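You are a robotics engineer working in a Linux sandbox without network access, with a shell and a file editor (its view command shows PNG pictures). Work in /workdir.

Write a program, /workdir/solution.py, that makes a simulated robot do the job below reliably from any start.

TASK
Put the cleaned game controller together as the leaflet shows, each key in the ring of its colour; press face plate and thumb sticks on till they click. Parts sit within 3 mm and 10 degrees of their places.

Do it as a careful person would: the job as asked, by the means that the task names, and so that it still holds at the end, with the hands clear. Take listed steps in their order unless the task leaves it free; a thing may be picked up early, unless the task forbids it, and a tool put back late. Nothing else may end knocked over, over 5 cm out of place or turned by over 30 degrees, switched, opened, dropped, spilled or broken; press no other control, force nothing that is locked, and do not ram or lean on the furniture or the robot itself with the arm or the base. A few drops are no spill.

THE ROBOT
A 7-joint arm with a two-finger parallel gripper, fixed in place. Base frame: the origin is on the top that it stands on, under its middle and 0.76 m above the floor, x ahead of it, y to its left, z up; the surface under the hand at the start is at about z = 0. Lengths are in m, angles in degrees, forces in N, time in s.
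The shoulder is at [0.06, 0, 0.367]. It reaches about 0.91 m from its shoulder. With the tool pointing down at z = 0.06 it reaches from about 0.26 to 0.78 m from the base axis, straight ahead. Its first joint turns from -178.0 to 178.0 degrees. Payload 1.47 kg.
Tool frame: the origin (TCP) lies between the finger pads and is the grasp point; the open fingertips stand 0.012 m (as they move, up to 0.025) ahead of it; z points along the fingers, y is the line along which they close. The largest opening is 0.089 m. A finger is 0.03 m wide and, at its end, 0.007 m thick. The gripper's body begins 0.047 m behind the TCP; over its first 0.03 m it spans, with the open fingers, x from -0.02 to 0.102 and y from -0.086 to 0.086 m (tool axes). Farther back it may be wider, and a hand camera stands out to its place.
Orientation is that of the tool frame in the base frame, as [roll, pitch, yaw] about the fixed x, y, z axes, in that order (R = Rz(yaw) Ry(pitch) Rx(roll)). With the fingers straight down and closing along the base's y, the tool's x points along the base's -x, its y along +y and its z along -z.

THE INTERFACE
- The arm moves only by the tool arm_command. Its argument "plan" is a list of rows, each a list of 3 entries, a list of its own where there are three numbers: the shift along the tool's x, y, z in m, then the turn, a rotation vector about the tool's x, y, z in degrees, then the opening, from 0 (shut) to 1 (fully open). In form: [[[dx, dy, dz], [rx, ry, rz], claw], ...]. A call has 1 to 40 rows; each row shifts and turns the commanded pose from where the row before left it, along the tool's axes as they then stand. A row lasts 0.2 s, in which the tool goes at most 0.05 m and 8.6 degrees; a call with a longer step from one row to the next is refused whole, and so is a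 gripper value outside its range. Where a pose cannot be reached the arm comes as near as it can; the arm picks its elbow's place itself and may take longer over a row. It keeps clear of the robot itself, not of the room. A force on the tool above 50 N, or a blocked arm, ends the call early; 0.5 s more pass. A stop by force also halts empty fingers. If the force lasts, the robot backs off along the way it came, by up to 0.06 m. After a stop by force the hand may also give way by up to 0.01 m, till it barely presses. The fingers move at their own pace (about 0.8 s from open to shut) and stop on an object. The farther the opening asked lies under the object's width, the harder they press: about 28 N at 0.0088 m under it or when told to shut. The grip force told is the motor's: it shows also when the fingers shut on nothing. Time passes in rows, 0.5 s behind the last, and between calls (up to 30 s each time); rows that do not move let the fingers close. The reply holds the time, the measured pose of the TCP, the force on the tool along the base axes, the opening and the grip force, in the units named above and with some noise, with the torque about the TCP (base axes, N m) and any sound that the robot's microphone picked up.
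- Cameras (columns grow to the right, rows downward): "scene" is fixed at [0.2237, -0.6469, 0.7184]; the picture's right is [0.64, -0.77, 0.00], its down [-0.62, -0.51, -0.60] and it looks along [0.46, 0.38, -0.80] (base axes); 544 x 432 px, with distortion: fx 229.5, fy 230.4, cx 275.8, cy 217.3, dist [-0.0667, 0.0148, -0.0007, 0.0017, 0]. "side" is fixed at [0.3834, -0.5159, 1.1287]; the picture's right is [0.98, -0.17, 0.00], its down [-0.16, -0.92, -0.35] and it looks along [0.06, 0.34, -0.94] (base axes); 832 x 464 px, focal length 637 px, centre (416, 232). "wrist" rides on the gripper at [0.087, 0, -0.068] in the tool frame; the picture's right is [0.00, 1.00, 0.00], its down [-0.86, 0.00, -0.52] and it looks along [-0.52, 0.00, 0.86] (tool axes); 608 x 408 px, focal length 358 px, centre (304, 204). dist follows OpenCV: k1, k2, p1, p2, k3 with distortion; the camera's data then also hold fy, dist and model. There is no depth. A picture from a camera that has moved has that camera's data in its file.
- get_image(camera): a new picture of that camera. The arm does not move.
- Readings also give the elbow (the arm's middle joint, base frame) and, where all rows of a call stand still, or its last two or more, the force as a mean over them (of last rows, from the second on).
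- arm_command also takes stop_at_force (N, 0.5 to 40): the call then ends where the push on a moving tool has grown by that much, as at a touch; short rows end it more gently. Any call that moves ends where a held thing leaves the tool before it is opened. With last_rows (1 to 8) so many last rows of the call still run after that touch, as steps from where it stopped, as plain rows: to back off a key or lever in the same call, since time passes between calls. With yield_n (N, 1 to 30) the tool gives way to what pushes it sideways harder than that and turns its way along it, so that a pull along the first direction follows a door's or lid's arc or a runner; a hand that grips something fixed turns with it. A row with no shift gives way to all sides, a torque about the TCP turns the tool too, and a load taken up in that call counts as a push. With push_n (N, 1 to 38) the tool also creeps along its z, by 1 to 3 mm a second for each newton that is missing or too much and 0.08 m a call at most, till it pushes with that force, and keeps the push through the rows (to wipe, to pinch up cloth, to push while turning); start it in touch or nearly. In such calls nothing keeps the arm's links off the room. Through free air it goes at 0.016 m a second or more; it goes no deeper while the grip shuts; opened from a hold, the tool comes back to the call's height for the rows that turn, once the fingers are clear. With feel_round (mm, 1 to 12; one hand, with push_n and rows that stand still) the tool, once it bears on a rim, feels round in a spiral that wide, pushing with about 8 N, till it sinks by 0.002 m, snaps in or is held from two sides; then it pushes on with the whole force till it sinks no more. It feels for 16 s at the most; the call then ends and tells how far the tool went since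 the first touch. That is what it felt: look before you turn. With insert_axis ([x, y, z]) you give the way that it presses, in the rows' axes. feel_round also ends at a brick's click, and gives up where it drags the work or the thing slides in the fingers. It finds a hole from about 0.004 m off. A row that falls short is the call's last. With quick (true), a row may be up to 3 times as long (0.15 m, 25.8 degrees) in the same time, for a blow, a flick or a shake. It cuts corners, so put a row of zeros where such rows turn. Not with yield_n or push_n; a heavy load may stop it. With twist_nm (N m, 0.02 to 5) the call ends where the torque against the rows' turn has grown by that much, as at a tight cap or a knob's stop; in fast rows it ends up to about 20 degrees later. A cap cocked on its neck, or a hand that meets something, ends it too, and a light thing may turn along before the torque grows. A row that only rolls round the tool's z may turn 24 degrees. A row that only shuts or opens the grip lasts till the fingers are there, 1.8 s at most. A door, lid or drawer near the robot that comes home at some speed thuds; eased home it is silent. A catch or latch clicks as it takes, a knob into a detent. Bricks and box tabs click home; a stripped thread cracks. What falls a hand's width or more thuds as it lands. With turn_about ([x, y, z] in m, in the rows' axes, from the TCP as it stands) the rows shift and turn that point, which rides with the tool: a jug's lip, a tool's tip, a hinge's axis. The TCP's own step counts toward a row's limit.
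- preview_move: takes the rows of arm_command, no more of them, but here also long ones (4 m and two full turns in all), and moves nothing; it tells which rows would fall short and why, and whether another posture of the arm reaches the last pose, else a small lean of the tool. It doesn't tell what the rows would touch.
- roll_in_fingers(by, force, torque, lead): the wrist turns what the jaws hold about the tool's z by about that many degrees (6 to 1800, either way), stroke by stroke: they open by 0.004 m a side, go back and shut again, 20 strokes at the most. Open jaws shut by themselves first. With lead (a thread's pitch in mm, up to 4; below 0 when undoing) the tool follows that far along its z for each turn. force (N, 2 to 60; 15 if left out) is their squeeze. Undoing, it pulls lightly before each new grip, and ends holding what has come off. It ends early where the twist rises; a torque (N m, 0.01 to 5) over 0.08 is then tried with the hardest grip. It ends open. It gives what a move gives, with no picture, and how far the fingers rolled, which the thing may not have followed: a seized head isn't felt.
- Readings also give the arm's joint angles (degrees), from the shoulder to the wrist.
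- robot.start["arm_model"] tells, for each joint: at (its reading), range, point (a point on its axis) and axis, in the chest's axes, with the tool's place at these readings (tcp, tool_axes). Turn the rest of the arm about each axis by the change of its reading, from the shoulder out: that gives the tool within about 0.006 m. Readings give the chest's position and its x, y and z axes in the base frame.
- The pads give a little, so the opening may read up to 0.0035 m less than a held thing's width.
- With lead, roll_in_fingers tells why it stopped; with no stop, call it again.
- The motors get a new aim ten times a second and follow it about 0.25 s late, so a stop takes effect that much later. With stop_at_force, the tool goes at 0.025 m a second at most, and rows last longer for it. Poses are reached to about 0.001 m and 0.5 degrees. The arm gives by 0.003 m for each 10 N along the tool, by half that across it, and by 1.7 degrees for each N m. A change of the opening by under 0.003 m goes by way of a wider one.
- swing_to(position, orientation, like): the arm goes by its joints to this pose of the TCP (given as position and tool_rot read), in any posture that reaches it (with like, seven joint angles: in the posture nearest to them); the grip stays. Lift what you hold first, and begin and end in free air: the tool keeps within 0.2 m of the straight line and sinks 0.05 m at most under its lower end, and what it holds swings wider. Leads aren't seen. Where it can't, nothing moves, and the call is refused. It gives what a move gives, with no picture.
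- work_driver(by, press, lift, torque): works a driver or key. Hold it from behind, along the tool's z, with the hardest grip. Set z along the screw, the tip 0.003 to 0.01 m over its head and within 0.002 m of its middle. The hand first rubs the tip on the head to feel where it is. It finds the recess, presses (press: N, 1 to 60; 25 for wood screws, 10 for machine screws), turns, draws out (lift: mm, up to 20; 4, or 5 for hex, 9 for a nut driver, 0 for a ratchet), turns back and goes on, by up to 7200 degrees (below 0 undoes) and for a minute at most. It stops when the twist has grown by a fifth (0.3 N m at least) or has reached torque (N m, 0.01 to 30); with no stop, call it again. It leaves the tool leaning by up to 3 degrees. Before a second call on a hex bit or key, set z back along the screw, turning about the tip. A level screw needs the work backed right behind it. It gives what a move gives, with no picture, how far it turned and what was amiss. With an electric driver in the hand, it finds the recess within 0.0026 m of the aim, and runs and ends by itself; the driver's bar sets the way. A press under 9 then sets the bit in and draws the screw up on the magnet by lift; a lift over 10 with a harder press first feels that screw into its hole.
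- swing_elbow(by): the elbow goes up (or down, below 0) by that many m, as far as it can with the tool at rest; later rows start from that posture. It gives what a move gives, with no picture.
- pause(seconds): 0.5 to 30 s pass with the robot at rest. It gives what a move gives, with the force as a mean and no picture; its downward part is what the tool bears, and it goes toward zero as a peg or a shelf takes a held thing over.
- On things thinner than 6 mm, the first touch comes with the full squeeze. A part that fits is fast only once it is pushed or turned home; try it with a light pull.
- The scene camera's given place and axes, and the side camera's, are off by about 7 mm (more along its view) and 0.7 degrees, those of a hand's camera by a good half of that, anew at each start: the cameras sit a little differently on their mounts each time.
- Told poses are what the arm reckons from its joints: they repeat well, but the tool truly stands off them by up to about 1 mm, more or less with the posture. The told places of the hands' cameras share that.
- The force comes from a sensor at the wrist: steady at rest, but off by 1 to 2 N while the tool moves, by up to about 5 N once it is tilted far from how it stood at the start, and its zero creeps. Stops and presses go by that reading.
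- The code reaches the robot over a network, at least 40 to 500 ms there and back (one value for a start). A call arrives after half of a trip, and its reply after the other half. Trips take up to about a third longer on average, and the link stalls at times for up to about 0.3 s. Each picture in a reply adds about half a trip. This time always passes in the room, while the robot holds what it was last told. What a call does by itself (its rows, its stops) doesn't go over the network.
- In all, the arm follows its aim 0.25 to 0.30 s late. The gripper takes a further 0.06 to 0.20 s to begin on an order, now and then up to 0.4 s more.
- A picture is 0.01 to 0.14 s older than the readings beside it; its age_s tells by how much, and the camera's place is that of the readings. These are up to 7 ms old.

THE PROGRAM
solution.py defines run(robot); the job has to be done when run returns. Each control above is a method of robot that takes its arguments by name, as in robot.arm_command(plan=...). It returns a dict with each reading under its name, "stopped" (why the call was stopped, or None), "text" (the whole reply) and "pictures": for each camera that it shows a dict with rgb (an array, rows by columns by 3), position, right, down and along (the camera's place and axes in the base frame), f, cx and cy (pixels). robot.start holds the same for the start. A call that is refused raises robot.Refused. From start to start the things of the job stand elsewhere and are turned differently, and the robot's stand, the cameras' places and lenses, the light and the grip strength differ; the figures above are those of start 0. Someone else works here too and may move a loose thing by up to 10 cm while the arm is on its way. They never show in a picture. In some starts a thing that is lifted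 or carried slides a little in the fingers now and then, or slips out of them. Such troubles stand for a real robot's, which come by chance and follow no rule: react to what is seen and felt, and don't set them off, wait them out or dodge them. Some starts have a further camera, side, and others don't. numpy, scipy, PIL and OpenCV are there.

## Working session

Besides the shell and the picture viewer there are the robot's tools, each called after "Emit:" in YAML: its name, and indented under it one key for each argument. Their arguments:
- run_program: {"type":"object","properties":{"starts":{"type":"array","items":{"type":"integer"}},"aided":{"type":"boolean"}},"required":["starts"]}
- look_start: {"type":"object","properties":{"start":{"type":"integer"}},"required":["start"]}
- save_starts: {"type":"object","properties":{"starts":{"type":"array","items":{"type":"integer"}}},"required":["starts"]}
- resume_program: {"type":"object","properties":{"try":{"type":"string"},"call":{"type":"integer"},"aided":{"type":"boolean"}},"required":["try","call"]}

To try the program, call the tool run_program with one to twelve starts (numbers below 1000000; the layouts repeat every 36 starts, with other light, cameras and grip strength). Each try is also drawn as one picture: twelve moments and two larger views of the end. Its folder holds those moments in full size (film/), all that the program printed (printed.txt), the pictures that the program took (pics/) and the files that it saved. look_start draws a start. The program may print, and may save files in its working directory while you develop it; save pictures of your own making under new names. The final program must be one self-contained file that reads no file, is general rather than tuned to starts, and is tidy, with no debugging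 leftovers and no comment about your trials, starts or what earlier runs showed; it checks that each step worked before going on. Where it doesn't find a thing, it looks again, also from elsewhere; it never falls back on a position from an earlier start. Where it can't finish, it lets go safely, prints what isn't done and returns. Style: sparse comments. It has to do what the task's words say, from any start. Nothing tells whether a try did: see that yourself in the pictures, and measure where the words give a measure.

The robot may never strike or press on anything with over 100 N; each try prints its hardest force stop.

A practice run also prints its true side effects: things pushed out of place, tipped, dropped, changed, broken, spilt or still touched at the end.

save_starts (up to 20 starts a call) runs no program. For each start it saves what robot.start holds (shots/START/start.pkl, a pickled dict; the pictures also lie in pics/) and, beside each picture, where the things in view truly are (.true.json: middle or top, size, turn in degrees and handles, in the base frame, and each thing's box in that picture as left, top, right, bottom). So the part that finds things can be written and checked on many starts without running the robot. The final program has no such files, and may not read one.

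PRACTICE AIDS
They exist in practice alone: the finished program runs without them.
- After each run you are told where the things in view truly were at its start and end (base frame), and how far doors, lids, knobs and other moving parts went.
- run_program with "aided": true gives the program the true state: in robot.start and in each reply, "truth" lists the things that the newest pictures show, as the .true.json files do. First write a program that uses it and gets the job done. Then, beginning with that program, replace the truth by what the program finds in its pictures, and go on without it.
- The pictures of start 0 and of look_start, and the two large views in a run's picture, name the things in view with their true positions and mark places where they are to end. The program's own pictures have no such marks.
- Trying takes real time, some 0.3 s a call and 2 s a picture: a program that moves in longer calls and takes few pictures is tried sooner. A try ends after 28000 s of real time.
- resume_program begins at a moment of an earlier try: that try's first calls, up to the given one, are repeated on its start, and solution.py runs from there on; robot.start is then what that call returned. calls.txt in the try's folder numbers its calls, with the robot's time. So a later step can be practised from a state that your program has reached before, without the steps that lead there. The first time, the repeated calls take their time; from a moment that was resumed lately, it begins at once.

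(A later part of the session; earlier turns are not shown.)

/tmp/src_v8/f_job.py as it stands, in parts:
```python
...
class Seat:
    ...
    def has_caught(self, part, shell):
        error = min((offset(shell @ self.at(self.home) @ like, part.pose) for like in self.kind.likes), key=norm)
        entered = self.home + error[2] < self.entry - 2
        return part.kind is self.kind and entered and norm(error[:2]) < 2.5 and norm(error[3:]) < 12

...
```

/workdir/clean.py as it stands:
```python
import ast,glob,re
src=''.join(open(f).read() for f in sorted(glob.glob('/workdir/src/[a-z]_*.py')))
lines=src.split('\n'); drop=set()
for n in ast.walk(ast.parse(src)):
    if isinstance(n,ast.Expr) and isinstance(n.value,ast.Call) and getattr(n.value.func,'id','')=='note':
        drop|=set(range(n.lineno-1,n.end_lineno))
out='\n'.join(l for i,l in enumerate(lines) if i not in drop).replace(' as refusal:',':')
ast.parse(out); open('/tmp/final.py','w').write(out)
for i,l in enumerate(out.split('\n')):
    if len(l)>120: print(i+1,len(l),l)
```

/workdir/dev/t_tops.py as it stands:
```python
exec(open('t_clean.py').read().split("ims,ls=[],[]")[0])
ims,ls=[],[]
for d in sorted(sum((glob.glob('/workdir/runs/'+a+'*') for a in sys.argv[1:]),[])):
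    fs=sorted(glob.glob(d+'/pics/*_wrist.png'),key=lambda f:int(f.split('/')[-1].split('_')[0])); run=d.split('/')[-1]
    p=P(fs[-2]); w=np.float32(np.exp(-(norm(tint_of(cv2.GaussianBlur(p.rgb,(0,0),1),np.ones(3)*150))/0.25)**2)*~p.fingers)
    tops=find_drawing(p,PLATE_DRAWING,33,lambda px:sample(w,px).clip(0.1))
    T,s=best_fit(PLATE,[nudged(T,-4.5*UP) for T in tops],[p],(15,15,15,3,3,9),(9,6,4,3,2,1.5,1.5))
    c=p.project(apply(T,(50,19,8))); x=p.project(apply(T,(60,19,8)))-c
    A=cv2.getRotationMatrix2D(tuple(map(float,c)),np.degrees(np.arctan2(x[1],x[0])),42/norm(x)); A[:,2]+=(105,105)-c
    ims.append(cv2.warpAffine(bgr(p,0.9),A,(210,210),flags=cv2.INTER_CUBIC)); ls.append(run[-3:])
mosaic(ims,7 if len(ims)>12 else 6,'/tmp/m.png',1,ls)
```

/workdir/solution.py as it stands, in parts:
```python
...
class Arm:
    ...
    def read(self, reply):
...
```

```bash
cd /workdir && sed -n 1,104p src/d_parts.py; sed -n 175,330p src/d_parts.py
```

```text
# ---------------------------------------------------------------- the loose parts

OVERTURN = pose(turn=(180, 0, 0))


def lathe(*profile):
    return np.vstack([level(circle(radius), z) for radius, z in profile])


def block(a, b, height):
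    return np.vstack([level(rectangle(a - 1.2, b - 1.2), 0), prism(rectangle(a, b), 1.2, height)])


class Kind:
    """A sort of part: convex pieces, with the origin moved to their middle.

    `tint` is its colour as log(red / green) and log(blue / green), `period` the turn after which it looks the same
    (0 if round), and `rests` the ways it can lie, each a roll about its axis and then a tilt, upright first.
    A grip is the pose of the patch between the pads, its half sizes along x and z, and the part's width there.
    """

    def __init__(self, name, pieces, tint, contrast, period, rests, grips, top=None):
        self.name, self.tint, self.contrast, self.period = name, np.array(tint), contrast, period
        self.half = max(p[:, 2].max() for p in pieces) / 2
        self.pieces = [p - self.half * UP for p in pieces]
        self.points = np.vstack(self.pieces)
        self.radius = norm(self.points).max()
        self.solid = np.vstack([skin(cv2.convexHull(np.float32(p[:, :2]))[:, 0], p[:, 2].min(), p[:, 2].max(), 3)
                                for p in self.pieces])
        self.top = None if top is None else along(level(top, self.half), 1.0)
        self.rests = [self.resting(*rest) for rest in rests]
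        self.grips = [(nudged(patch, -self.half * UP), *sizes) for patch, *sizes in grips]
        self.likes = np.array([pose(turn=(0, 0, turn)) for turn in range(0, 360, period or 15)])

    def grounded(self, T):
        """The pose, shifted so that the part stands on the origin's level, over it."""
        return nudged(T, -T[:3, 3] - (self.points @ T[2, :3]).min() * UP)

    def resting(self, roll, tilt):
        return self.grounded(pose(turn=(0, tilt, 0)) @ pose(turn=(0, 0, roll)))

    def headings(self, rest):
        return np.arange(0, 360, 15) if abs(rest[2, 2]) < 0.99 else np.arange(0, self.period or 1, 10)

    def edges(self, T, picture):
        """Points of the outline and of the top's rim, with their normals in the picture."""
        pieces = [apply(T, p) for p in self.pieces]
        hulls = [p[cv2.convexHull(np.float32(picture.project(p)), returnPoints=False)[:, 0]] for p in pieces]
        spacing = 0.7 * picture.f / norm(T[:3, 3] - picture.eye)
        loops = [along(hull, spacing, picture.project(hull)) for hull in hulls]
        if len(hulls) == 2:
            for k, other in enumerate(picture.project(hull) for hull in hulls[::-1]):
                outward = unit(np.roll(other, -1, 0) - other)[:, ::-1] * (1, -1)
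                free = ((picture.project(loops[k][0])[:, None] - other) * outward).sum(2).max(1) > -0.05
                loops[k] = loops[k][0][free], loops[k][1][free]
        if self.top and T[:3, 2] @ (picture.eye - apply(T, self.half * UP)) > 0:
            loops.append((apply(T, self.top[0]), self.top[1] @ T[:3, :3].T))
        points, tangents = (np.vstack(x) for x in zip(*loops))
        return points, picture.normals(points, tangents)

    @staticmethod
    def slope(colours):
        return norm(gaussian_filter1d(colours, 2, axis=1, order=1)) / 0.7

    def off_colour(self, tint):
        """How far colours are from this kind's, which glare may pale."""
        palest = 1 if norm(self.tint) < 0.3 else 0.9 if self.tint[1] > 0 else 0.45
        depth = np.clip(tint @ self.tint / norm(self.tint) ** 2, palest, 1.5)
        return norm(tint - depth[..., None] * self.tint)

    def righted(self, T, pictures):
        """The pose, turned over if the pictures show that the part is the other way up."""
        return T

    def in_hand(self, held, picture):
        """The pose in the tool's frame as the picture shows it, and whether it is sure enough to go on with."""
        starts = [picture.tool @ nudged(held, (slide, 0, 0)) for slide in (0, 3, -3, 6, -6)]
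        seen, share = best_fit(self, starts, [picture], (4, 0.4, 4, 0.1, 2, 0.1), (6, 4, 3, 2, 1.5, 1.5), (),
                               picture.tool[:3, :3])
        if share < 0.4:
            return held, False
        # One view tells little of a slide along its line of sight, so that part of it is left out.
        slid, sight = offset(held, inv(picture.tool) @ seen), unit(held[:3, 3] - CAMERA_MOUNT[:3, 3])
        across = (slid[:3] - (slid[:3] @ sight) * sight) * (1, 0, 1)
        note("in hand", np.r_[across[::2], slid[4], slid[:3] @ sight], share)
        return nudged(held, across, slid[3:]), norm(across) < 1.6 and slid[:3] @ sight < 4 and abs(slid[4]) < 9


class Battery(Kind):
    """The battery, whose top is told from its underside by the print."""

    def righted(self, T, pictures):
        grid = np.dstack(np.meshgrid(np.arange(-15, 15, 0.5), np.arange(-7, 7, 0.5), self.half))
        for side in (T, T @ OVERTURN):
            faces = [sample(p.rgb[..., 0], p.project(apply(side, grid))) + 8 for p in pictures
                     if side[:3, 2] @ unit(p.eye - side[:3, 3]) > 0.6]
            ink = [np.percentile(1 - f / cv2.morphologyEx(f, cv2.MORPH_CLOSE, np.ones((7, 7))), 96) for f in faces]
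            if ink:
                return side if max(ink) > 0.17 else side @ OVERTURN
        return T


def standing_out(picture, bench, covers):
    """How much each pixel differs from the bare rack, mat or bench top; nothing where these are covered."""
    size = picture.f / picture.eye[2]
    smooth = cv2.GaussianBlur(picture.rgb, (0, 0), 0.7 * size)
    rack, mat = (picture.mask([apply(bench, skin(*box, 30))]) for box in ((RACK, 0, RACK_TOP), (MAT, -MAT_TOP, 0)))
    holes = picture.mask([apply(bench, level(circle(6, c), RACK_TOP)) for c in RACK_HOLES])
    searched = ~picture.fingers & ~picture.mask(covers, 2) & in_the_open(bench, picture.ground(0))
    contrast = np.ones(mat.shape)
    for surface in (rack & ~holes, mat & (holes | ~rack), ~mat):
        if (surface & searched).any():
            alone = np.where((surface & searched)[..., None], smooth, np.median(smooth[surface & searched], 0))
            around = np.float32(cv2.medianBlur(np.uint8(alone), 2 * int(32 * size) + 1))
            shade = np.abs(np.log((smooth[..., 1] + 8) / (around[..., 1] + 8)))
            differs = norm(tint_of(smooth, around)) + 0.3 * shade.clip(0, 0.5)
            contrast = np.where(cv2.dilate(np.uint8(surface), np.ones((5, 5))), np.minimum(contrast, differs), contrast)
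    return contrast * searched


def spots(picture, contrast):
    """The middles of the patches that stand out and have edges on several sides."""
    size = picture.f / picture.eye[2]
    contrast = cv2.morphologyEx(np.float32(contrast), cv2.MORPH_OPEN, np.ones((int(4 * size),) * 2))
    contrast = cv2.GaussianBlur(contrast, (0, 0), 3 * size)
    any_way, one_way = (cv2.GaussianBlur(field, (0, 0), 7 * size) for field in (norm(picture.field), picture.field))
    edged = any_way - norm(one_way)
    peaks = (contrast == cv2.dilate(contrast, np.ones((int(12 * size),) * 2))) & (contrast > 0.06) & (edged > 0.05)
    return np.argwhere(peaks)[:, ::-1]


def doubled(normals):
    return np.c_[normals[:, 0] ** 2 - normals[:, 1] ** 2, 2 * normals.prod(1)]


def guesses(kind, rests, picture, pixel, floor, white):
    """For each rest, the pose near a pixel that best matches the picture's edges and colours."""
    cell = picture.f / norm(picture.on_level(pixel, floor) - picture.eye)
    reach, half = int(10 + 0.5 * kind.radius), int(1.4 * kind.radius)
    steps = np.arange(-half - reach, half + reach + 1) * cell
    patch = sample(cv2.blur(picture.rgb, (int(cell / 2) * 2 + 1,) * 2), np.dstack(np.meshgrid(steps, steps)) + pixel)
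    scene = np.float32(np.dstack([edge_field(patch), np.exp(-(kind.off_colour(tint_of(patch, white)) / 0.17) ** 2)]))
    for rest in rests:
        z, best = floor + rest[2, 3], []
        for heading in kind.headings(rest):
            T = nudged(rest, picture.on_level(pixel, z) - rest[:3, 3], (0, 0, heading))
            points, normals = kind.edges(T, picture)
            cells = np.round((picture.project(points) - pixel) / cell + half).astype(np.int32).clip(0, 2 * half)
            inside = cv2.fillConvexPoly(np.zeros((2 * half + 1,) * 2, np.float32), cv2.convexHull(cells), 1)
            stencil = inside[..., None] * np.float32([0, 0, 0.5]) / inside.sum()
            np.add.at(stencil[..., :2], (cells[:, 1], cells[:, 0]), doubled(normals) / len(cells))
            _, match, _, at = cv2.minMaxLoc(cv2.matchTemplate(scene, stencil, cv2.TM_CCORR))
            middle = picture.on_level(pixel + (np.array(at) - reach) * cell, z)
            best.append((match, kind, rest, nudged(T, middle - T[:3, 3])))
        yield max(best, key=lambda b: b[0])


def support(kind, T, pictures):
    """How well the pictures' edges bear out a part's outline, up to 1."""
    votes = []
    for picture in pictures:
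        points, normals = kind.edges(T, picture)
        pixels = picture.project(points)
        seen = picture.shows(pixels)
        if seen.mean() > 0.4:
            votes += list((sample(picture.field, pixels[None, seen])[0] * doubled(normals[seen])).sum(1))
    return np.mean(votes or [0])


def likeness(kind, T, pictures, white):
    """How well the pictures bear out a part's outline and colour, up to 1."""
    insides = [picture.mask([apply(T, 0.9 * p) for p in kind.pieces]) & (picture.contrast > 0) for picture in pictures]
    colours = np.vstack([picture.rgb[inside] for picture, inside in zip(pictures, insides)])
    if len(colours) < 30 or kind.off_colour(np.median(tint_of(colours, white), 0)) > 0.21:
        return 0.0
    contrast = np.median(np.concatenate([picture.contrast[inside] for picture, inside in zip(pictures, insides)]))
    return support(kind, T, pictures) * min(1, contrast / kind.contrast) ** 2


def uphill(bench, point, reach):
    """The way up the step near a point; zero on flat ground."""
    ring = level(circle(reach, n=12), 0)
    levels = ground_at(bench, point + ring)
    return unit((levels - levels.min()) @ ring)


def likelier_way_round(part, known, bench):
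    """The pose of a part; if it lies and its ends are alike, its top points as before, or else away from a step."""
    tops = [p.pose[:3, 2] for p in known if p.kind is part.kind and norm(p.centre - part.centre) < 8]
    top = tops[0] if tops else -uphill(bench, part.centre, 20)
    ambiguous = part.kind in (BATTERY, MOTOR, CROSS_KEY) and lean_of(part.pose) > 80
    return part.pose @ OVERTURN if ambiguous and part.pose[:3, 2] @ top < -0.5 else part.pose


def footings(kind, rest, T, eye, pictures, bench):
    """Fits a part seen from the eye at T: on each level near it, and leaning from one level to the other."""
    ring = level(circle(15, n=12), 0)
    levels = ground_at(bench, T[:3, 3] + ring)
    doubt = 0.06 * (rest is not kind.rests[0])

    def at(floor):
        return nudged(T, (T[:3, 3] - eye) * (floor + rest[2, 3] - T[2, 3]) / (T[2, 3] - eye[2]))

    for floor in np.unique(levels):
        fitted = fit(kind, at(floor), pictures, (3, 3, 0.4, 0.2, 0.2, 10))[0]
        if ground_at(bench, fitted[:3, 3] + ring / 6).max() == floor:
            yield fitted, doubt
    if np.ptp(levels):
        leaning = nudged(at(levels.min() + 3), turn=16 * np.cross(uphill(bench, T[:3, 3], 15), UP))
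        fitted = fit(kind, leaning, pictures, (3, 3, 2, 6, 6, 10))[0]
        if abs(lean_of(fitted) - lean_of(rest)) > 6:
            yield fitted, doubt + 0.04


def recognise(pictures, bench, white, covers, wanted=lambda point: True, known=()):
    """The parts that the pictures show, the surest first; those known from before have a head start."""
    found, tried = [], []
    for picture in pictures:
        picture.contrast = standing_out(picture, bench, covers)
    for part in known:
        fitted = fit(part.kind, part.pose, pictures, (3, 3, 0.4, 0.2, 0.2, 10))[0]
        found.append(Part(part.kind, fitted, likeness(part.kind, fitted, pictures, white) + 0.03))
    for picture in pictures:
        smooth = cv2.blur(picture.rgb, (5, 5))
        for pixel in spots(picture, picture.contrast):
            point, tint = picture.on_level(pixel, 14), tint_of(smooth[pixel[1], pixel[0]], white)
            options = [guess for kind in KINDS if wanted(point) and kind.off_colour(tint) < 0.28
                       for guess in guesses(kind, kind.rests, picture, pixel, ground_at(bench, point), white)]
            for match, kind, rest, T in options:
                if match < 0.45 or any(r is rest and norm(offset(U, T)[:3]) < 1.5 for r, U in tried) \
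                        or likeness(kind, T, [picture], white) < 0.15:
                    continue
                tried.append((rest, T))
                found += [Part(kind, fitted, likeness(kind, fitted, pictures, white) - doubt)
                          for fitted, doubt in footings(kind, rest, T, picture.eye, pictures, bench)]
    parts, taken = [], False
    for part in sorted((p for p in found if p.share > 0.25), key=lambda p: -p.share):
        area = np.array([picture.mask(part.pieces) for picture in pictures])
        if (area & taken).sum() < 0.4 * area.sum():
            parts.append(part)
            taken = taken | area
    return parts


def plate_in(picture, bench, white):
    """The face plate in a picture, whether flat on the ground or askew on something, or None."""
    tints = tint_of(cv2.GaussianBlur(picture.rgb, (0, 0), 1), white)
    whiteness = np.float32(np.exp(-(norm(tints) / 0.12) ** 2) * ~picture.fingers)

    def plausible(T):
        face = picture.project(apply(T, PLATE.solid[PLATE.solid[:, 2] == PLATE.half]))
        return (picture.shows(picture.project(PLATE.edges(T, picture)[0])).mean() > 0.6
                and sample(whiteness, face[None])[0, picture.shows(face)].mean() > 0.55)

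    def outlines(z):
        tops = find_drawing(picture, PLATE_DRAWING, z, lambda pixels: sample(whiteness, pixels).clip(0.1))
        return list(filter(plausible, (nudged(T, -PLATE.half * UP) for T in tops)))
```

```bash
cd /workdir && sed -i '/self.last = odds/d' src/d_parts.py && sed -i 's/norm(error\[:2\]) < 2.5 and norm(error\[3:\]) < 12/norm(error[:2]) < 2.5 and norm(error[3:]) < 17/' src/f_job.py && cat build.sh && sh build.sh && python -c "import ast;ast.parse(open('solution.py').read())" && wc -l solution.py && cat dev/t_replay.py | head -60
```

```text
cd /workdir; cat src/[a-z]_*.py dev/dbg.py $1 > solution.py; cp solution.py /tmp/lib.py; python -m pyflakes solution.py 2>/dev/null | head
1868 solution.py
exec(open('t_clean.py').read().split("def rect")[0])
def job(run):
    j=Job(R(int(run.split('start')[1])%36)); M=pickle.load(open('matposes.pkl','rb')); j.bench=j.shell=M[int(run.split('start')[1])%36]@pose((0,-6,0))
    def get(n):
        p=P(f'/workdir/runs/{run}/pics/{n:03d}_wrist.png'); d=dict(rgb=p.rgb,f=p.f,cx=304,cy=204); return Picture(d,p.tool,88.8,j.mount)
    return j,get
def feed(j,get,ns):
    ns=list(ns); j.look=lambda *a,**k:get(ns.pop(0))
def setup(run):
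    j,get=job(run); feed(j,get,[5,7,10,12,15,17,20]); j.find_shell(); j.calibrate(); return j,get
def insp(j,get,kind,ns):
    p=get(ns[0]); c=p.on_level(p.centre,12); feed(j,get,ns); j.loose=[]
    ps=[get(n) for n in ns]
    for q in recognise(ps,j.bench,j.white,j.covers()):
        if q.kind is kind:
            T=kind.righted(q.pose,ps); print(ns,'at',apply(inv(j.bench),q.centre),'lean %.0f -> %.0f'%(lean_of(q.pose),lean_of(T)),'turned' if T[:3,2]@q.pose[:3,2]<0 else 'kept','axis',T[:3,2]@j.bench[:3,:3],'odds %.3f'%kind.last[0],[round(float(x),3) for x in kind.last[1]],'share %.2f'%q.share)
            ims.extend(crop(p,q.centre,32,3,[(apply(T,level(circle(5,n=12),-10.25)),(0,255,255))]) for p in ps); ls.extend(map(str,ns))
ims,ls=[],[]
if __name__=='__main__':
    j,get=setup('073_start413')
    for ns in ((181,184),(205,207),(223,226),(248,250),(272,275)): insp(j,get,KEYS[0],ns)
    j,get=setup('074_start430')
    for ns in ((264,266),(289,291)): insp(j,get,KEYS[1],ns)
    j.overview=get(206); p=get(240); j.follow_shell(p); z=MAT_TOP+RIM
    differs=difference(p,j.overview,z)*p.mask([apply(j.shell,prism(rectangle(100,65),0,30))]); point=changes(p,differs,z)[0]
    ps=[get(n) for n in (242,244,246)]; part=tumbled(KEYS[1],ps,p.eye,point,j.white); j.follow_shell(ps[0])
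    print('fallen',apply(inv(j.shell),part.centre),lean_of(part.pose),part.share,KEYS[1].last[:2],[s.has_caught(part,j.shell) for s in j.seats[4:8]])
    mosaic(ims,7,'/tmp/m.png',1,ls)
```

Emit:
run_program:
  starts: [413,430,334]

```text
start 413: the program ran to its end; ended at 863 s after 437 calls; force stops 0; side effects: none; picture: runs/076_start413/film.png
truly, at the start (base frame, m): 
truly, at the end (base frame, m): rumble motor middle [0.374, -0.075, 0.017], turned 132.0 degrees; rumble motor middle [0.285, 0.012, 0.017], turned 155.0 degrees; orange battery middle [0.368, 0.007, 0.017], turned 135.0 degrees; yellow push key middle [0.409, -0.022, 0.028], turned -161.0 degrees; red push key middle [0.409, -0.041, 0.028], turned -39.0 degrees; green push key middle [0.39, -0.041, 0.028], turned -6.0 degrees; blue push key middle [0.39, -0.022, 0.028], turned -69.0 degrees; cross key middle [0.328, 0.038, 0.028], turned -135.0 degrees; face plate middle [0.35, -0.01, 0.029], turned -45.0 degrees; thumb stick middle [0.336, 0.002, 0.036], turned -40.0 degrees; thumb stick middle [0.363, -0.024, 0.036], turned -1.0 degrees; controller shell middle [0.35, -0.01, 0.022], turned -44.0 degrees; blue work mat middle [0.354, -0.007, 0.008], turned -45.0 degrees; measuring jug middle [0.516, 0.163, 0.073], turned -35.0 degrees; kitchen scale tare button middle [0.675, -0.11, 0.019], slid to -0.0 (shut 0.0, open 0.002); kitchen scale middle [0.697, -0.01, 0.009], turned -45.0 degrees
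truly, parts that move: kitchen scale tare button slides from 0 (shut) to 2 (open) mm: -0 at the start, -0 to -0 on the way, -0 at the end
the held thing left the tool; the commanded pose is now the me
the held thing left the tool; the commanded pose is now the me
filled 11 clicks 3 cpu 130

start 430: the program ran to its end; ended at 1108 s after 549 calls; force stops 0; side effects: none; picture: runs/076_start430/film.png
truly, at the start (base frame, m): 
truly, at the end (base frame, m): 
truly, parts that move: right bench drawer slides from 0 (shut) to 310 (open) mm: 0 at the start, 0 to 0 on the way, 0 at the end; kitchen scale tare button slides from 0 (shut) to 2 (open) mm: -0 at the start, -0 to -0 on the way, -0 at the end
the held thing left the tool; the commanded pose is now the me
the held thing left the tool; the commanded pose is now the me
the held thing left the tool; the commanded pose is now the me
the thumb stick is no longer where it was seen
the fingers missed the thumb stick
stopped in row 3: the held thing left the tool; the commanded 
filled 11 clicks 3 cpu 185

start 334: the program ran to its end; ended at 677 s after 369 calls; force stops 0; side effects: none; picture: runs/076_start334/film.png
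truly, at the start (base frame, m): rumble motor middle [0.483, -0.277, 0.007], turned -158.0 degrees; rumble motor middle [0.515, -0.331, 0.007], turned -36.0 degrees; orange battery middle [0.645, -0.262, 0.013], turned -118.0 degrees; yellow push key middle [0.715, -0.149, 0.016], turned 158.0 degrees; red push key middle [0.595, -0.356, 0.005], turned -45.0 degrees; green push key middle [0.571, -0.281, 0.016], turned 50.0 degrees; blue push key middle [0.651, -0.208, 0.016], turned 60.0 degrees; cross key middle [0.705, -0.2, 0.016], turned -45.0 degrees; face plate middle [0.362, 0.047, 0.011], turned -45.0 degrees; thumb stick middle [0.633, -0.131, 0.018], turned -45.0 degrees; thumb stick middle [0.735, -0.178, 0.018], turned 38.0 degrees; controller shell middle [0.491, -0.082, 0.022], turned -45.0 degrees; blue work mat middle [0.495, -0.078, 0.008], turned -45.0 degrees
truly, at the end (base frame, m): 
truly, parts that move: kitchen scale tare button slides from 0 (shut) to 2 (open) mm: -0 at the start, -0 to -0 on the way, -0 at the end; right bench drawer slides from 0 (shut) to 310 (open) mm: 0 at the start, 0 to 0 on the way, 0 at the end
filled 11 clicks 3 cpu 98
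```

```bash
cd /workdir/dev && python t_tops.py 076; for s in 413 430; do echo == $s; grep -n "key\|TROUBLE\|fallen" ../runs/076_start$s/notes.txt | cut -c1-150 | grep -v "^.*sits cross" | head -50; done
```

```text
== 413
20: 157 p21 TROUBLE the held thing left the tool; the commanded pose is now the measured one
45: 352 p47 found cross key [234.1 68.9  9.5] 0.06 0.52
56: 403 p53 found blue key [261.6 -49.4 10.9] 0.04 0.59
64: 438 p56 sits blue key [ 0.7 -0.1 0.1] 0.73 0.06
66: 442 p57 sits blue key [ 0.7 -0.2 -0.0] 0.65 0.02
67: 448 p59 found red key [ 190.0 -163.7  5.4] 0.04 0.78
71: 473 p60 TROUBLE the held thing left the tool; the commanded pose is now the measured one
73: 486 p64 fallen red key [115.5 -27.5 10.1] 1.45 0.86
74: 498 p67 fallen red key [-17.4  3.7 35.7] 14.60 0.00
75: 509 p70 fallen red key [20.9 -5.4 10.3] 23.42 0.00
76: 528 p73 found red key [115.6 -27.5 10.4] 0.01 0.84
85: 566 p76 sits red key [ 0.6 -0.6 0.0] 0.63 0.01
87: 569 p77 sits red key [-0.2 -0.8 0.1] 0.78 0.00
88: 574 p79 found yellow key [ 93.3 -161.3  4.5] 0.05 0.82
96: 615 p82 sits yellow key [0.8 0.0 0.0] 0.80 0.00
98: 619 p83 sits yellow key [-0.0 -0.5 0.0] 0.79 0.00
99: 625 p85 found green key [ 229.9 -215.6  3.6] 0.03 0.81
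107: 665 p88 sits green key [ 0.5 -0.3 -0.0] 0.72 0.01
109: 669 p89 sits green key [-0.3 -0.6 -0.1] 0.69 0.09
115: 671 p90 sits blue key [ 0.1 -0.6 0.0] 0.68 0.04
116: 671 p90 sits red key [-0.2 -0.8 -0.0] 0.67 0.02
117: 671 p90 sits yellow key [ 0.5 -0.6 -0.0] 0.75 0.00
118: 671 p90 sits green key [ 0.0 0.1 -0.0] 0.57 0.03
== 430
7:  88 p15 TROUBLE the held thing left the tool; the commanded pose is now the measured one
9: 100 p19 fallen battery [ 62.4 -10.8 21.6] 172.88 0.77
44: 319 p38 TROUBLE the held thing left the tool; the commanded pose is now the measured one
61: 440 p52 found cross key [235.1 68.1 10.4] 0.08 0.53
72: 483 p58 found blue key [191.1 34.8 11.5] 0.15 0.54
81: 518 p61 sits blue key [ 0.8 -0.2 0.1] 0.73 0.01
83: 522 p62 sits blue key [ 0.8 -0.7 -0.0] 0.65 0.05
84: 530 p64 found red key [263.1 -35.7 11.3] 0.12 0.80
92: 570 p67 sits red key [ 0.8 -0.3 0.0] 0.61 0.01
94: 573 p68 sits red key [ 0.3 -0.1 0.0] 0.69 0.03
95: 581 p70 found yellow key [195.2  4.8 11.4] 0.24 0.89
103: 623 p73 sits yellow key [ 0.6 -0.1 -0.0] 0.78 0.00
105: 625 p74 sits yellow key [0.7 0.1 0.0] 0.64 0.02
106: 676 p83 found green key [ 239.3 -184.8  -0.1] 90.01 0.80
107: 676 p83 restage green key 90.01 0.00 [-10.9  0.0 23.3] 6.66 [ 80.0 -94.0 10.3] 23.85 23.85
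110: 722 p86 found green key [ 80.9 -94.6 11.3] 0.08 0.81
118: 759 p89 sits green key [ 0.3 -0.5 0.0] 0.78 0.02
120: 762 p90 sits green key [0.3 0.4 0.1] 0.55 0.06
126: 764 p91 sits blue key [ 0.3 -1.1 0.0] 0.67 0.09
127: 764 p91 sits red key [ 0.0 -0.7 0.0] 0.63 0.04
128: 764 p91 sits yellow key [ 0.6 -0.7 -0.0] 0.71 0.00
129: 764 p91 sits green key [ 0.1 -0.4 0.0] 0.47 0.05
148: 843 p99 TROUBLE the held thing left the tool; the commanded pose is now the measured one
150: 859 p103 fallen thumb stick [98.5 63.7 27.2] 147.58 0.42
154: 872 p104 TROUBLE the thumb stick is no longer where it was seen
156: 888 p108 fallen thumb stick [98.6 64.3 26.6] 143.70 0.43
161: 908 p109 TROUBLE the fingers missed the thumb stick
162: 909 p109 TROUBLE stopped in row 3: the held thing left the tool; the commanded pose is now the measured one
164: 925 p113 fallen thumb stick [114.4 65.1 18.4] 52.57 0.17
```

View /tmp/m.png

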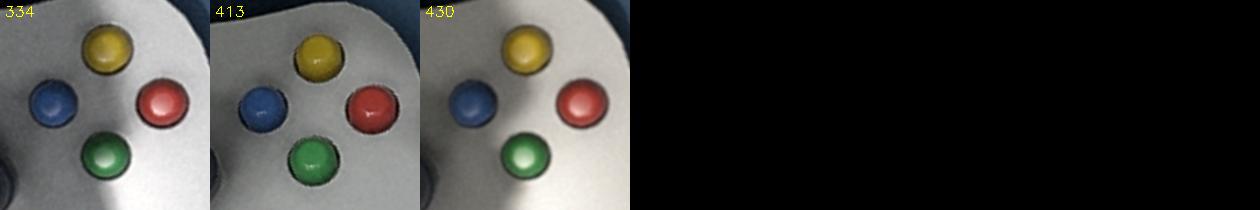

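```bash
cd /workdir && python clean.py && cp /tmp/final.py solution.py && cp /tmp/final.py dev/final_v3.py && rm -rf /tmp/src_v9 && cp -r src /tmp/src_v9 && diff dev/final_v2.py solution.py; grep -n "note(\|open(\|pickle" solution.py
```

```text
795a796,814
> class Key(Kind):
>     """A push key, whose flat foot is told from its dome by the outline, and by its even shade where it shows."""
> 
>     def shading(self, T, picture):
>         """How uneven the picture is where the foot would be."""
>         disc = level(np.vstack([circle(r, n=int(6 * r)) for r in np.arange(0.5, 4.2, 0.5)]), -self.half)
>         shifts = level(np.array(list(itertools.product(np.arange(-1.5, 1.6, 0.5), repeat=2))), 0)
>         shades = np.log(cv2.GaussianBlur(picture.rgb, (0, 0), 0.6) + 20).mean(2)
>         return sample(shades, picture.project(apply(T, disc + shifts[:, None]))).std(1).min()
> 
>     def righted(self, T, pictures):
>         up, down = sorted((fit(self, U, pictures, (2, 2, 0.3, 0.2, 0.2, 5))[0] for U in (T, T @ OVERTURN)), key=lean_of)
>         odds = support(self, up, pictures) - support(self, down, pictures)
>         shading = [self.shading(down, p) for p in pictures if down[:3, 2] @ unit(down[:3, 3] - p.eye) > 0.6]
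>         if lean_of(up) < 45 and shading:
>             odds += 10 * (np.mean(shading) - 0.04)
>         return up if odds > 0 else down
> 
> 
813,814c832,833
< KEYS = [Kind(f"{colour} key", [lathe((4.2, 0), (5.4, 1.2), (5.4, 17.4), (3.6, 19.8), (1.0, 20.5))], tint, contrast, 0,
<              [(0, 0), (0, 90)], [(pose(9.3 * UP), 0, 8.1, 10.8), (pose(10.25 * UP, (90, 0, 0)), 1, 1, 20.5)])
---
> KEYS = [Key(f"{colour} key", [lathe((5.0, 0), (5.4, 0.4), (5.4, 17), (3.8, 19.6), (1.6, 20.5))], tint, contrast, 0,
>             [(0, 0), (0, 90)], [(pose(9.3 * UP), 0, 8.1, 10.8), (pose(10.25 * UP, (90, 0, 0)), 1, 1, 20.5)])
1185c1204
<         return part.kind is self.kind and entered and norm(error[:2]) < 2.5 and norm(error[3:]) < 12
---
>         return part.kind is self.kind and entered and norm(error[:2]) < 2.5 and norm(error[3:]) < 17
582:def in_the_open(bench, points):
870:    searched = ~picture.fingers & ~picture.mask(covers, 2) & in_the_open(bench, picture.ground(0))
```

Emit:
run_program:
  starts: [436,437,438,439,440,441,442,443,444,445,446,447]

```text
start 436: the program ran to its end; ended at 697 s after 354 calls; force stops 0; side effects: none; picture: runs/077_start436/film.png
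truly, at the start (base frame, m): rumble motor middle [0.605, -0.39, 0.007], turned -76.0 degrees; rumble motor middle [0.629, -0.222, 0.013], turned 116.0 degrees; orange battery middle [0.661, -0.244, 0.013], turned 45.0 degrees; yellow push key middle [0.68, -0.162, 0.016], turned -6.0 degrees; red push key middle [0.443, 0.102, 0.016], turned -123.0 degrees; green push key middle [0.673, -0.34, 0.01], turned 149.0 degrees; blue push key middle [0.616, -0.251, 0.016], turned -43.0 degrees; cross key middle [0.718, -0.213, 0.016], turned -68.0 degrees; face plate middle [0.362, 0.047, 0.011], turned -45.0 degrees; thumb stick middle [0.549, -0.322, 0.012], turned -3.0 degrees; thumb stick middle [0.631, -0.336, 0.012], turned 131.0 degrees; controller shell middle [0.491, -0.082, 0.022], turned -45.0 degrees; blue work mat middle [0.495, -0.078, 0.008], turned -45.0 degrees
truly, at the end (base frame, m): 
truly, parts that move: kitchen scale tare button slides from 0 (shut) to 2 (open) mm: -0 at the start, -0 to -0 on the way, -0 at the end

start 437: the program ran to its end; ended at 604 s after 345 calls; force stops 0; side effects: none; picture: runs/077_start437/film.png
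truly, at the start (base frame, m): 
truly, at the end (base frame, m): 
truly, parts that move: soap pump slides from 0 (shut) to 13 (open) mm: -0 at the start, -0 to -0 on the way, -0 at the end; right bench drawer slides from 0 (shut) to 310 (open) mm: 0 at the start, 0 to 0 on the way, 0 at the end; kitchen scale tare button slides from 0 (shut) to 2 (open) mm: -0 at the start, -0 to -0 on the way, -0 at the end

start 438: the program ran to its end; ended at 539 s after 321 calls; force stops 0; side effects: none; picture: runs/077_start438/film.png
truly, at the start (base frame, m): 
truly, at the end (base frame, m): 
truly, parts that move: right bench drawer slides from 0 (shut) to 310 (open) mm: 0 at the start, 0 to 0 on the way, 0 at the end; kitchen scale tare button slides from 0 (shut) to 2 (open) mm: -0 at the start, -0 to -0 on the way, -0 at the end; left bench drawer slides from 0 (shut) to 310 (open) mm: 0 at the start, 0 to 0 on the way, 0 at the end

start 439: the program ran to its end; ended at 811 s after 433 calls; force stops 0; side effects: none; picture: runs/077_start439/film.png
truly, at the start (base frame, m): 
truly, at the end (base frame, m): 
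truly, parts that move: kitchen scale tare button slides from 0 (shut) to 2 (open) mm: -0 at the start, -0 to -0 on the way, -0 at the end

start 440: the program ran to its end; ended at 623 s after 320 calls; force stops 0; side effects: none; picture: runs/077_start440/film.png
truly, at the start (base frame, m): rumble motor middle [0.555, -0.138, 0.013], turned -45.0 degrees; rumble motor middle [0.599, -0.364, 0.007], turned 130.0 degrees; orange battery middle [0.544, -0.356, 0.007], turned -76.0 degrees; yellow push key middle [0.533, -0.305, 0.01], turned -62.0 degrees; red push key middle [0.608, -0.323, 0.01], turned 177.0 degrees; green push key middle [0.419, -0.204, 0.01], turned 0.0 degrees; blue push key middle [0.385, -0.221, 0.01], turned 99.0 degrees; cross key middle [0.691, -0.156, 0.016], turned 72.0 degrees; face plate middle [0.326, 0.082, 0.011], turned -45.0 degrees; thumb stick middle [0.612, -0.192, 0.018], turned -127.0 degrees; thumb stick middle [0.633, -0.131, 0.018], turned -45.0 degrees; controller shell middle [0.455, -0.047, 0.022], turned -45.0 degrees; blue work mat middle [0.46, -0.042, 0.008], turned -45.0 degrees; measuring jug middle [0.622, 0.127, 0.073], turned -35.0 degrees
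truly, at the end (base frame, m): 
truly, parts that move: right bench drawer slides from 0 (shut) to 310 (open) mm: 0 at the start, 0 to 0 on the way, 0 at the end; kitchen scale tare button slides from 0 (shut) to 2 (open) mm: -0 at the start, -0 to -0 on the way, -0 at the end; left bench drawer slides from 0 (shut) to 310 (open) mm: 0 at the start, 0 to 0 on the way, 0 at the end

start 441: the program ran to its end; ended at 636 s after 348 calls; force stops 0; side effects: none; picture: runs/077_start441/film.png
truly, at the start (base frame, m): 
truly, at the end (base frame, m): 
truly, parts that move: kitchen scale tare button slides from 0 (shut) to 2 (open) mm: -0 at the start, -0 to -0 on the way, -0 at the end; right bench drawer slides from 0 (shut) to 310 (open) mm: 0 at the start, 0 to 0 on the way, 0 at the end; left bench drawer slides from 0 (shut) to 310 (open) mm: 0 at the start, 0 to 0 on the way, 0 at the end

start 442: the program ran to its end; ended at 632 s after 369 calls; force stops 0; side effects: none; picture: runs/077_start442/film.png
truly, at the start (base frame, m): 
truly, at the end (base frame, m): 
truly, parts that move: kitchen scale tare button slides from 0 (shut) to 2 (open) mm: -0 at the start, -0 to -0 on the way, -0 at the end

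start 443: the program ran to its end; ended at 574 s after 340 calls; force stops 0; side effects: none; picture: runs/077_start443/film.png
truly, at the start (base frame, m): rumble motor middle [0.5, -0.249, 0.009], turned -149.0 degrees; rumble motor middle [0.275, -0.161, 0.007], turned 118.0 degrees; orange battery middle [0.555, -0.138, 0.013], turned 45.0 degrees; yellow push key middle [0.617, -0.057, 0.016], turned -160.0 degrees; red push key middle [0.324, -0.124, 0.01], turned 60.0 degrees; green push key middle [0.345, -0.204, 0.01], turned -82.0 degrees; blue push key middle [0.466, -0.221, 0.01], turned -25.0 degrees; cross key middle [0.599, -0.094, 0.016], turned -45.0 degrees; face plate middle [0.258, 0.201, 0.011], turned 39.0 degrees; thumb stick middle [0.469, -0.308, 0.012], turned 71.0 degrees; thumb stick middle [0.562, -0.06, 0.018], turned -45.0 degrees; controller shell middle [0.384, 0.024, 0.022], turned -45.0 degrees; blue work mat middle [0.389, 0.028, 0.008], turned -45.0 degrees; kitchen scale tare button middle [0.71, -0.075, 0.019], slid to -0.0 (shut 0.0, open 0.002); controller leaflet middle [0.778, -0.283, 0.133], turned -45.0 degrees; measuring jug middle [0.552, 0.198, 0.073], turned -35.0 degrees
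truly, at the end (base frame, m): 
truly, parts that move: kitchen scale tare button slides from 0 (shut) to 2 (open) mm: -0 at the start, -0 to -0 on the way, -0 at the end; right bench drawer slides from 0 (shut) to 310 (open) mm: 0 at the start, 0 to 0 on the way, 0 at the end; left bench drawer slides from 0 (shut) to 310 (open) mm: 0 at the start, 0 to 0 on the way, 0 at the end

start 444: the program ran to its end; ended at 798 s after 389 calls; force stops 0; side effects: none; picture: runs/077_start444/film.png
truly, at the start (base frame, m): rumble motor middle [0.396, -0.307, 0.007], turned 85.0 degrees; rumble motor middle [0.211, -0.204, 0.007], turned 77.0 degrees; orange battery middle [0.259, -0.263, 0.007], turned -38.0 degrees; yellow push key middle [0.481, -0.274, 0.01], turned 125.0 degrees; red push key middle [0.273, -0.182, 0.01], turned 85.0 degrees; green push key middle [0.556, -0.078, 0.016], turned 73.0 degrees; blue push key middle [0.425, -0.256, 0.006], turned -48.0 degrees; cross key middle [0.533, -0.182, 0.016], turned -169.0 degrees; face plate middle [0.212, 0.164, 0.011], turned -132.0 degrees; thumb stick middle [0.497, -0.146, 0.018], turned -59.0 degrees; thumb stick middle [0.526, -0.297, 0.012], turned 62.0 degrees
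truly, at the end (base frame, m): 
truly, parts that move: right bench drawer slides from 0 (shut) to 310 (open) mm: 0 at the start, 0 to 0 on the way, 0 at the end; kitchen scale tare button slides from 0 (shut) to 2 (open) mm: -0 at the start, -0 to -0 on the way, -0 at the end; left bench drawer slides from 0 (shut) to 310 (open) mm: 0 at the start, 0 to 0 on the way, 0 at the end

start 445: the program ran to its end; ended at 595 s after 322 calls; force stops 0; side effects: none; picture: runs/077_start445/film.png
truly, at the start (base frame, m): rumble motor middle [0.54, -0.25, 0.013], turned 82.0 degrees; rumble motor middle [0.522, -0.201, 0.013], turned -79.0 degrees; orange battery middle [0.274, -0.261, 0.007], turned 142.0 degrees; yellow push key middle [0.453, -0.341, 0.01], turned 7.0 degrees; red push key middle [0.455, -0.258, 0.016], turned 98.0 degrees; green push key middle [0.465, -0.293, 0.01], turned -28.0 degrees; blue push key middle [0.556, -0.342, 0.01], turned -6.0 degrees; cross key middle [0.612, -0.155, 0.016], turned -49.0 degrees; face plate middle [0.256, 0.082, 0.011], turned -45.0 degrees; thumb stick middle [0.499, -0.269, 0.018], turned 175.0 degrees; thumb stick middle [0.602, -0.109, 0.018], turned 128.0 degrees; controller shell middle [0.384, -0.047, 0.022], turned -45.0 degrees; blue work mat middle [0.389, -0.042, 0.008], turned -45.0 degrees; kitchen scale tare button middle [0.71, -0.146, 0.019], slid to -0.0 (shut 0.0, open 0.002); controller leaflet middle [0.778, -0.354, 0.133], turned -45.0 degrees; kitchen scale middle [0.732, -0.046, 0.009], turned -45.0 degrees
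truly, at the end (base frame, m): rumble motor middle [0.32, -0.025, 0.017], turned 156.0 degrees; rumble motor middle [0.408, -0.112, 0.017], turned -61.0 degrees; orange battery middle [0.402, -0.029, 0.017], turned 135.0 degrees; yellow push key middle [0.443, -0.059, 0.028], turned 109.0 degrees; red push key middle [0.443, -0.079, 0.028], turned -130.0 degrees; green push key middle [0.424, -0.079, 0.028], turned -3.0 degrees; blue push key middle [0.424, -0.06, 0.028], turned -77.0 degrees; cross key middle [0.362, 0.001, 0.028], turned 136.0 degrees; face plate middle [0.384, -0.048, 0.029], turned -44.0 degrees; thumb stick middle [0.397, -0.061, 0.036], turned 92.0 degrees; thumb stick middle [0.37, -0.035, 0.036], turned -142.0 degrees; controller shell middle [0.384, -0.048, 0.022], turned -45.0 degrees; blue work mat middle [0.389, -0.042, 0.008], turned -45.0 degrees; measuring jug middle [0.552, 0.127, 0.073], turned -35.0 degrees; kitchen scale tare button middle [0.71, -0.146, 0.019], slid to -0.0 (shut 0.0, open 0.002); kitchen scale middle [0.732, -0.046, 0.009], turned -45.0 degrees
truly, parts that move: kitchen scale tare button slides from 0 (shut) to 2 (open) mm: -0 at the start, -0 to -0 on the way, -0 at the end; right bench drawer slides from 0 (shut) to 310 (open) mm: 0 at the start, 0 to 0 on the way, 0 at the end; left bench drawer slides from 0 (shut) to 310 (open) mm: 0 at the start, 0 to 0 on the way, 0 at the end

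start 446: the program ran to its end; ended at 789 s after 419 calls; force stops 0; side effects: none; picture: runs/077_start446/film.png
truly, at the start (base frame, m): 
truly, at the end (base frame, m): 
truly, parts that move: kitchen scale tare button slides from 0 (shut) to 2 (open) mm: -0 at the start, -0 to -0 on the way, -0 at the end; right bench drawer slides from 0 (shut) to 310 (open) mm: 0 at the start, 0 to 0 on the way, 0 at the end

start 447: the program ran to its end; ended at 1043 s after 474 calls; force stops 0; side effects: none; picture: runs/077_start447/film.png
truly, at the start (base frame, m): 
truly, at the end (base frame, m): 
truly, parts that move: right bench drawer slides from 0 (shut) to 310 (open) mm: 0 at the start, 0 to 0 on the way, 0 at the end; kitchen scale tare button slides from 0 (shut) to 2 (open) mm: -0 at the start, -0 to -0 on the way, -0 at the end; left bench drawer slides from 0 (shut) to 310 (open) mm: 0 at the start, 0 to 0 on the way, 0 at the end
```

```bash
cd /workdir/dev && python t_clean.py 077; cp /tmp/m.png /tmp/m1.png; python t_tops.py 077; cp /tmp/m.png /tmp/m2.png
```

```text
077_start436 0.87 313_wrist.png ''
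077_start437 0.83 305_wrist.png ''
077_start438 0.87 276_wrist.png ''
077_start439 0.86 393_wrist.png ''
077_start440 0.87 267_wrist.png ''
077_start441 0.87 303_wrist.png ''
077_start442 0.86 319_wrist.png ''
077_start443 0.88 299_wrist.png ''
077_start444 0.84 335_wrist.png ''
077_start445 0.89 276_wrist.png ''
077_start446 0.83 381_wrist.png ''
077_start447 0.85 435_wrist.png ''
```

View /tmp/m1.png

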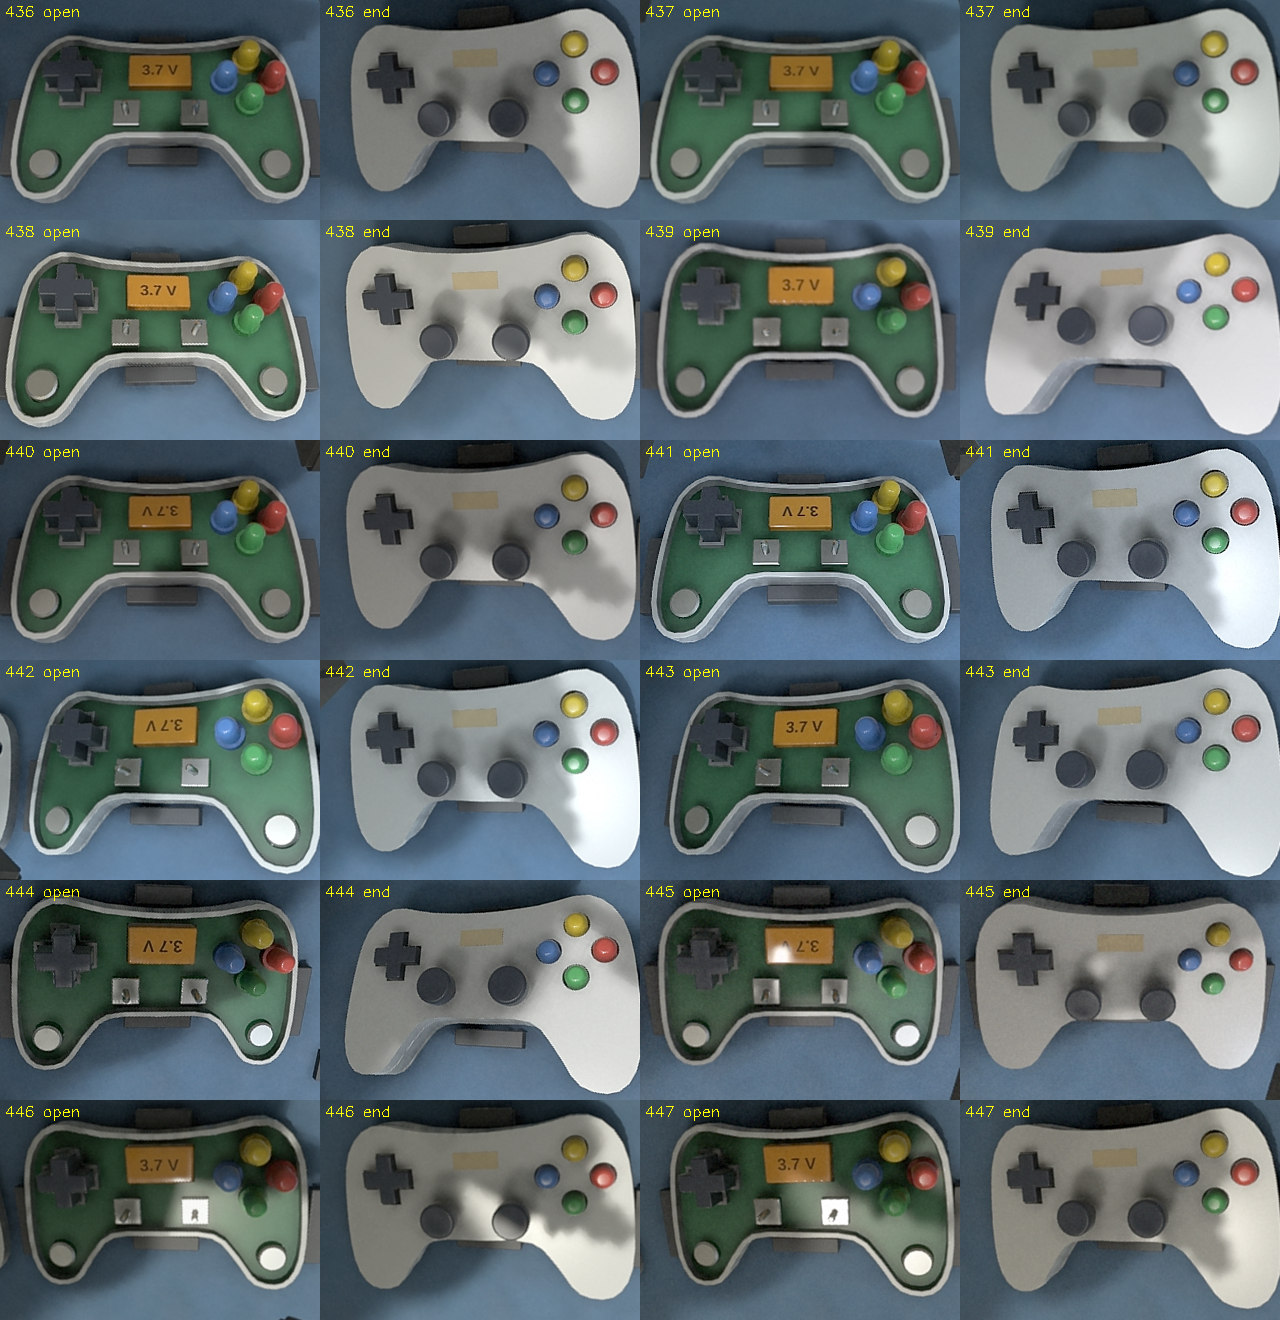

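View /tmp/m2.png

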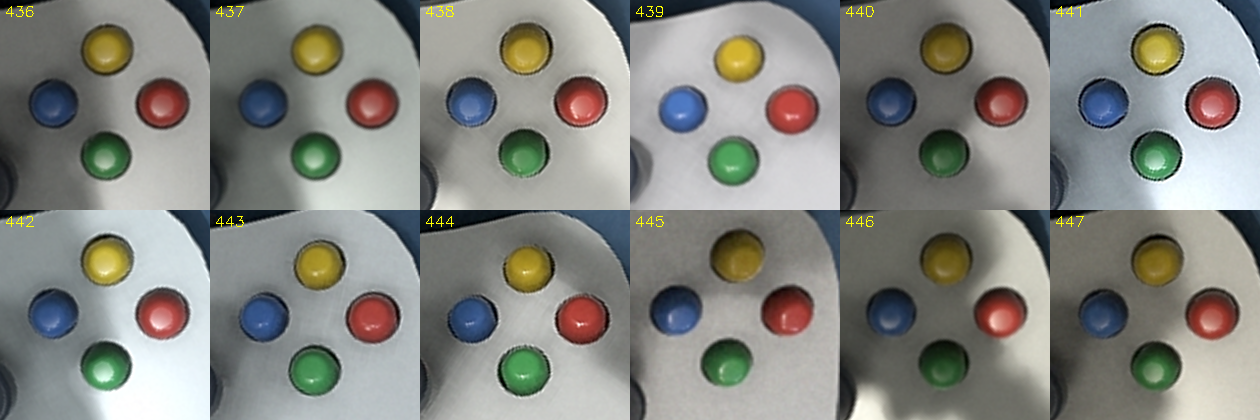

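```bash
cd /workdir/runs && ls 077_start447; head -12 077_start447/calls.txt | cut -c1-200; grep -c "left the tool" 077_start*/calls.txt; cat ../dev/t_clean.py
```

```text
calls.txt
film
film.png
pics
printed.txt
solution.py
1 2.8 s swing_to
2 3.2 s get_image
3 5.8 s swing_to
4 6.2 s get_image
5 9.8 s swing_to
6 10.1 s get_image
7 13.7 s swing_to
8 14.1 s get_image
9 17.8 s swing_to
10 18.2 s get_image
11 21.8 s swing_to
12 22.2 s get_image
077_start436/calls.txt:0
077_start437/calls.txt:0
077_start438/calls.txt:0
077_start439/calls.txt:0
077_start440/calls.txt:0
077_start441/calls.txt:0
077_start442/calls.txt:0
077_start443/calls.txt:0
077_start444/calls.txt:0
077_start445/calls.txt:0
077_start446/calls.txt:0
077_start447/calls.txt:0
from lg import *
import json
lib.note=lambda *a:None
def P(f):
    d=json.load(open(f[:-3]+'json')); d['rgb']=cv2.imread(f)[...,::-1]
    C=pose(np.array(d['position'])*1000); C[:3,:3]=Rotation.from_matrix(np.array([d['right'],d['down'],d['along']]).T).as_matrix()
    return Picture(d,C@inv(CAMERA_MOUNT),88.8,CAMERA_MOUNT)
def rect(p,T):
    c=p.project(T[:3,3]); x=p.project(apply(T,(10,0,0)))-c
    A=cv2.getRotationMatrix2D(tuple(map(float,c)),np.degrees(np.arctan2(x[1],x[0])),18/norm(x)); A[:,2]+=(160,110)-c
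    return cv2.warpAffine(bgr(p,0.7),A,(320,220),flags=cv2.INTER_CUBIC)
ims,ls=[],[]
for d in sorted(sum((glob.glob('/workdir/runs/'+a+'*') for a in sys.argv[1:]),[])):
    fs=sorted(glob.glob(d+'/pics/*_wrist.png'),key=lambda f:int(f.split('/')[-1].split('_')[0])); run=d.split('/')[-1]
    p=P(fs[-2]); w=np.float32(np.exp(-(norm(tint_of(cv2.GaussianBlur(p.rgb,(0,0),1),np.ones(3)*150))/0.25)**2)*~p.fingers)
    tops=find_drawing(p,PLATE_DRAWING,33,lambda px:sample(w,px).clip(0.1))
    T,s=best_fit(PLATE,[nudged(T,-4.5*UP) for T in tops],[p],(15,15,15,3,3,9),(9,6,4,3,2,1.5,1.5))
    end=rect(p,T); S0=nudged(T,-22.5*UP); opened=None; at=None
    for f in fs[-12::-1]:
        q=P(f)
        if not 185<norm(q.eye-apply(S0,RIM*UP))<260 or not q.shows(q.project(apply(S0,level(OUTLINE,RIM)))).mean()>0.9: continue
        S,share=best_fit(SHELL,shell_guesses(q)[:9],[q],(20,20,20,5,5,5),(8,6,4,3,2,1.5,1.5))
        if share>0.62 and np.median(q.colours(apply(S,level(circle(3,(-30,10)),12)))@(-1,1,0))>8: opened=rect(q,nudged(S,RIM*UP)); at=f.split('/')[-1]; break
    print(run,round(s,2),at,repr(open(d+'/printed.txt').read()[:200]),flush=True)
    ims+=[opened if opened is not None else end*0,end]; ls+=[run[-3:]+' open',run[-3:]+' end']
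mosaic(ims,4,'/tmp/m.png',1,ls)
```

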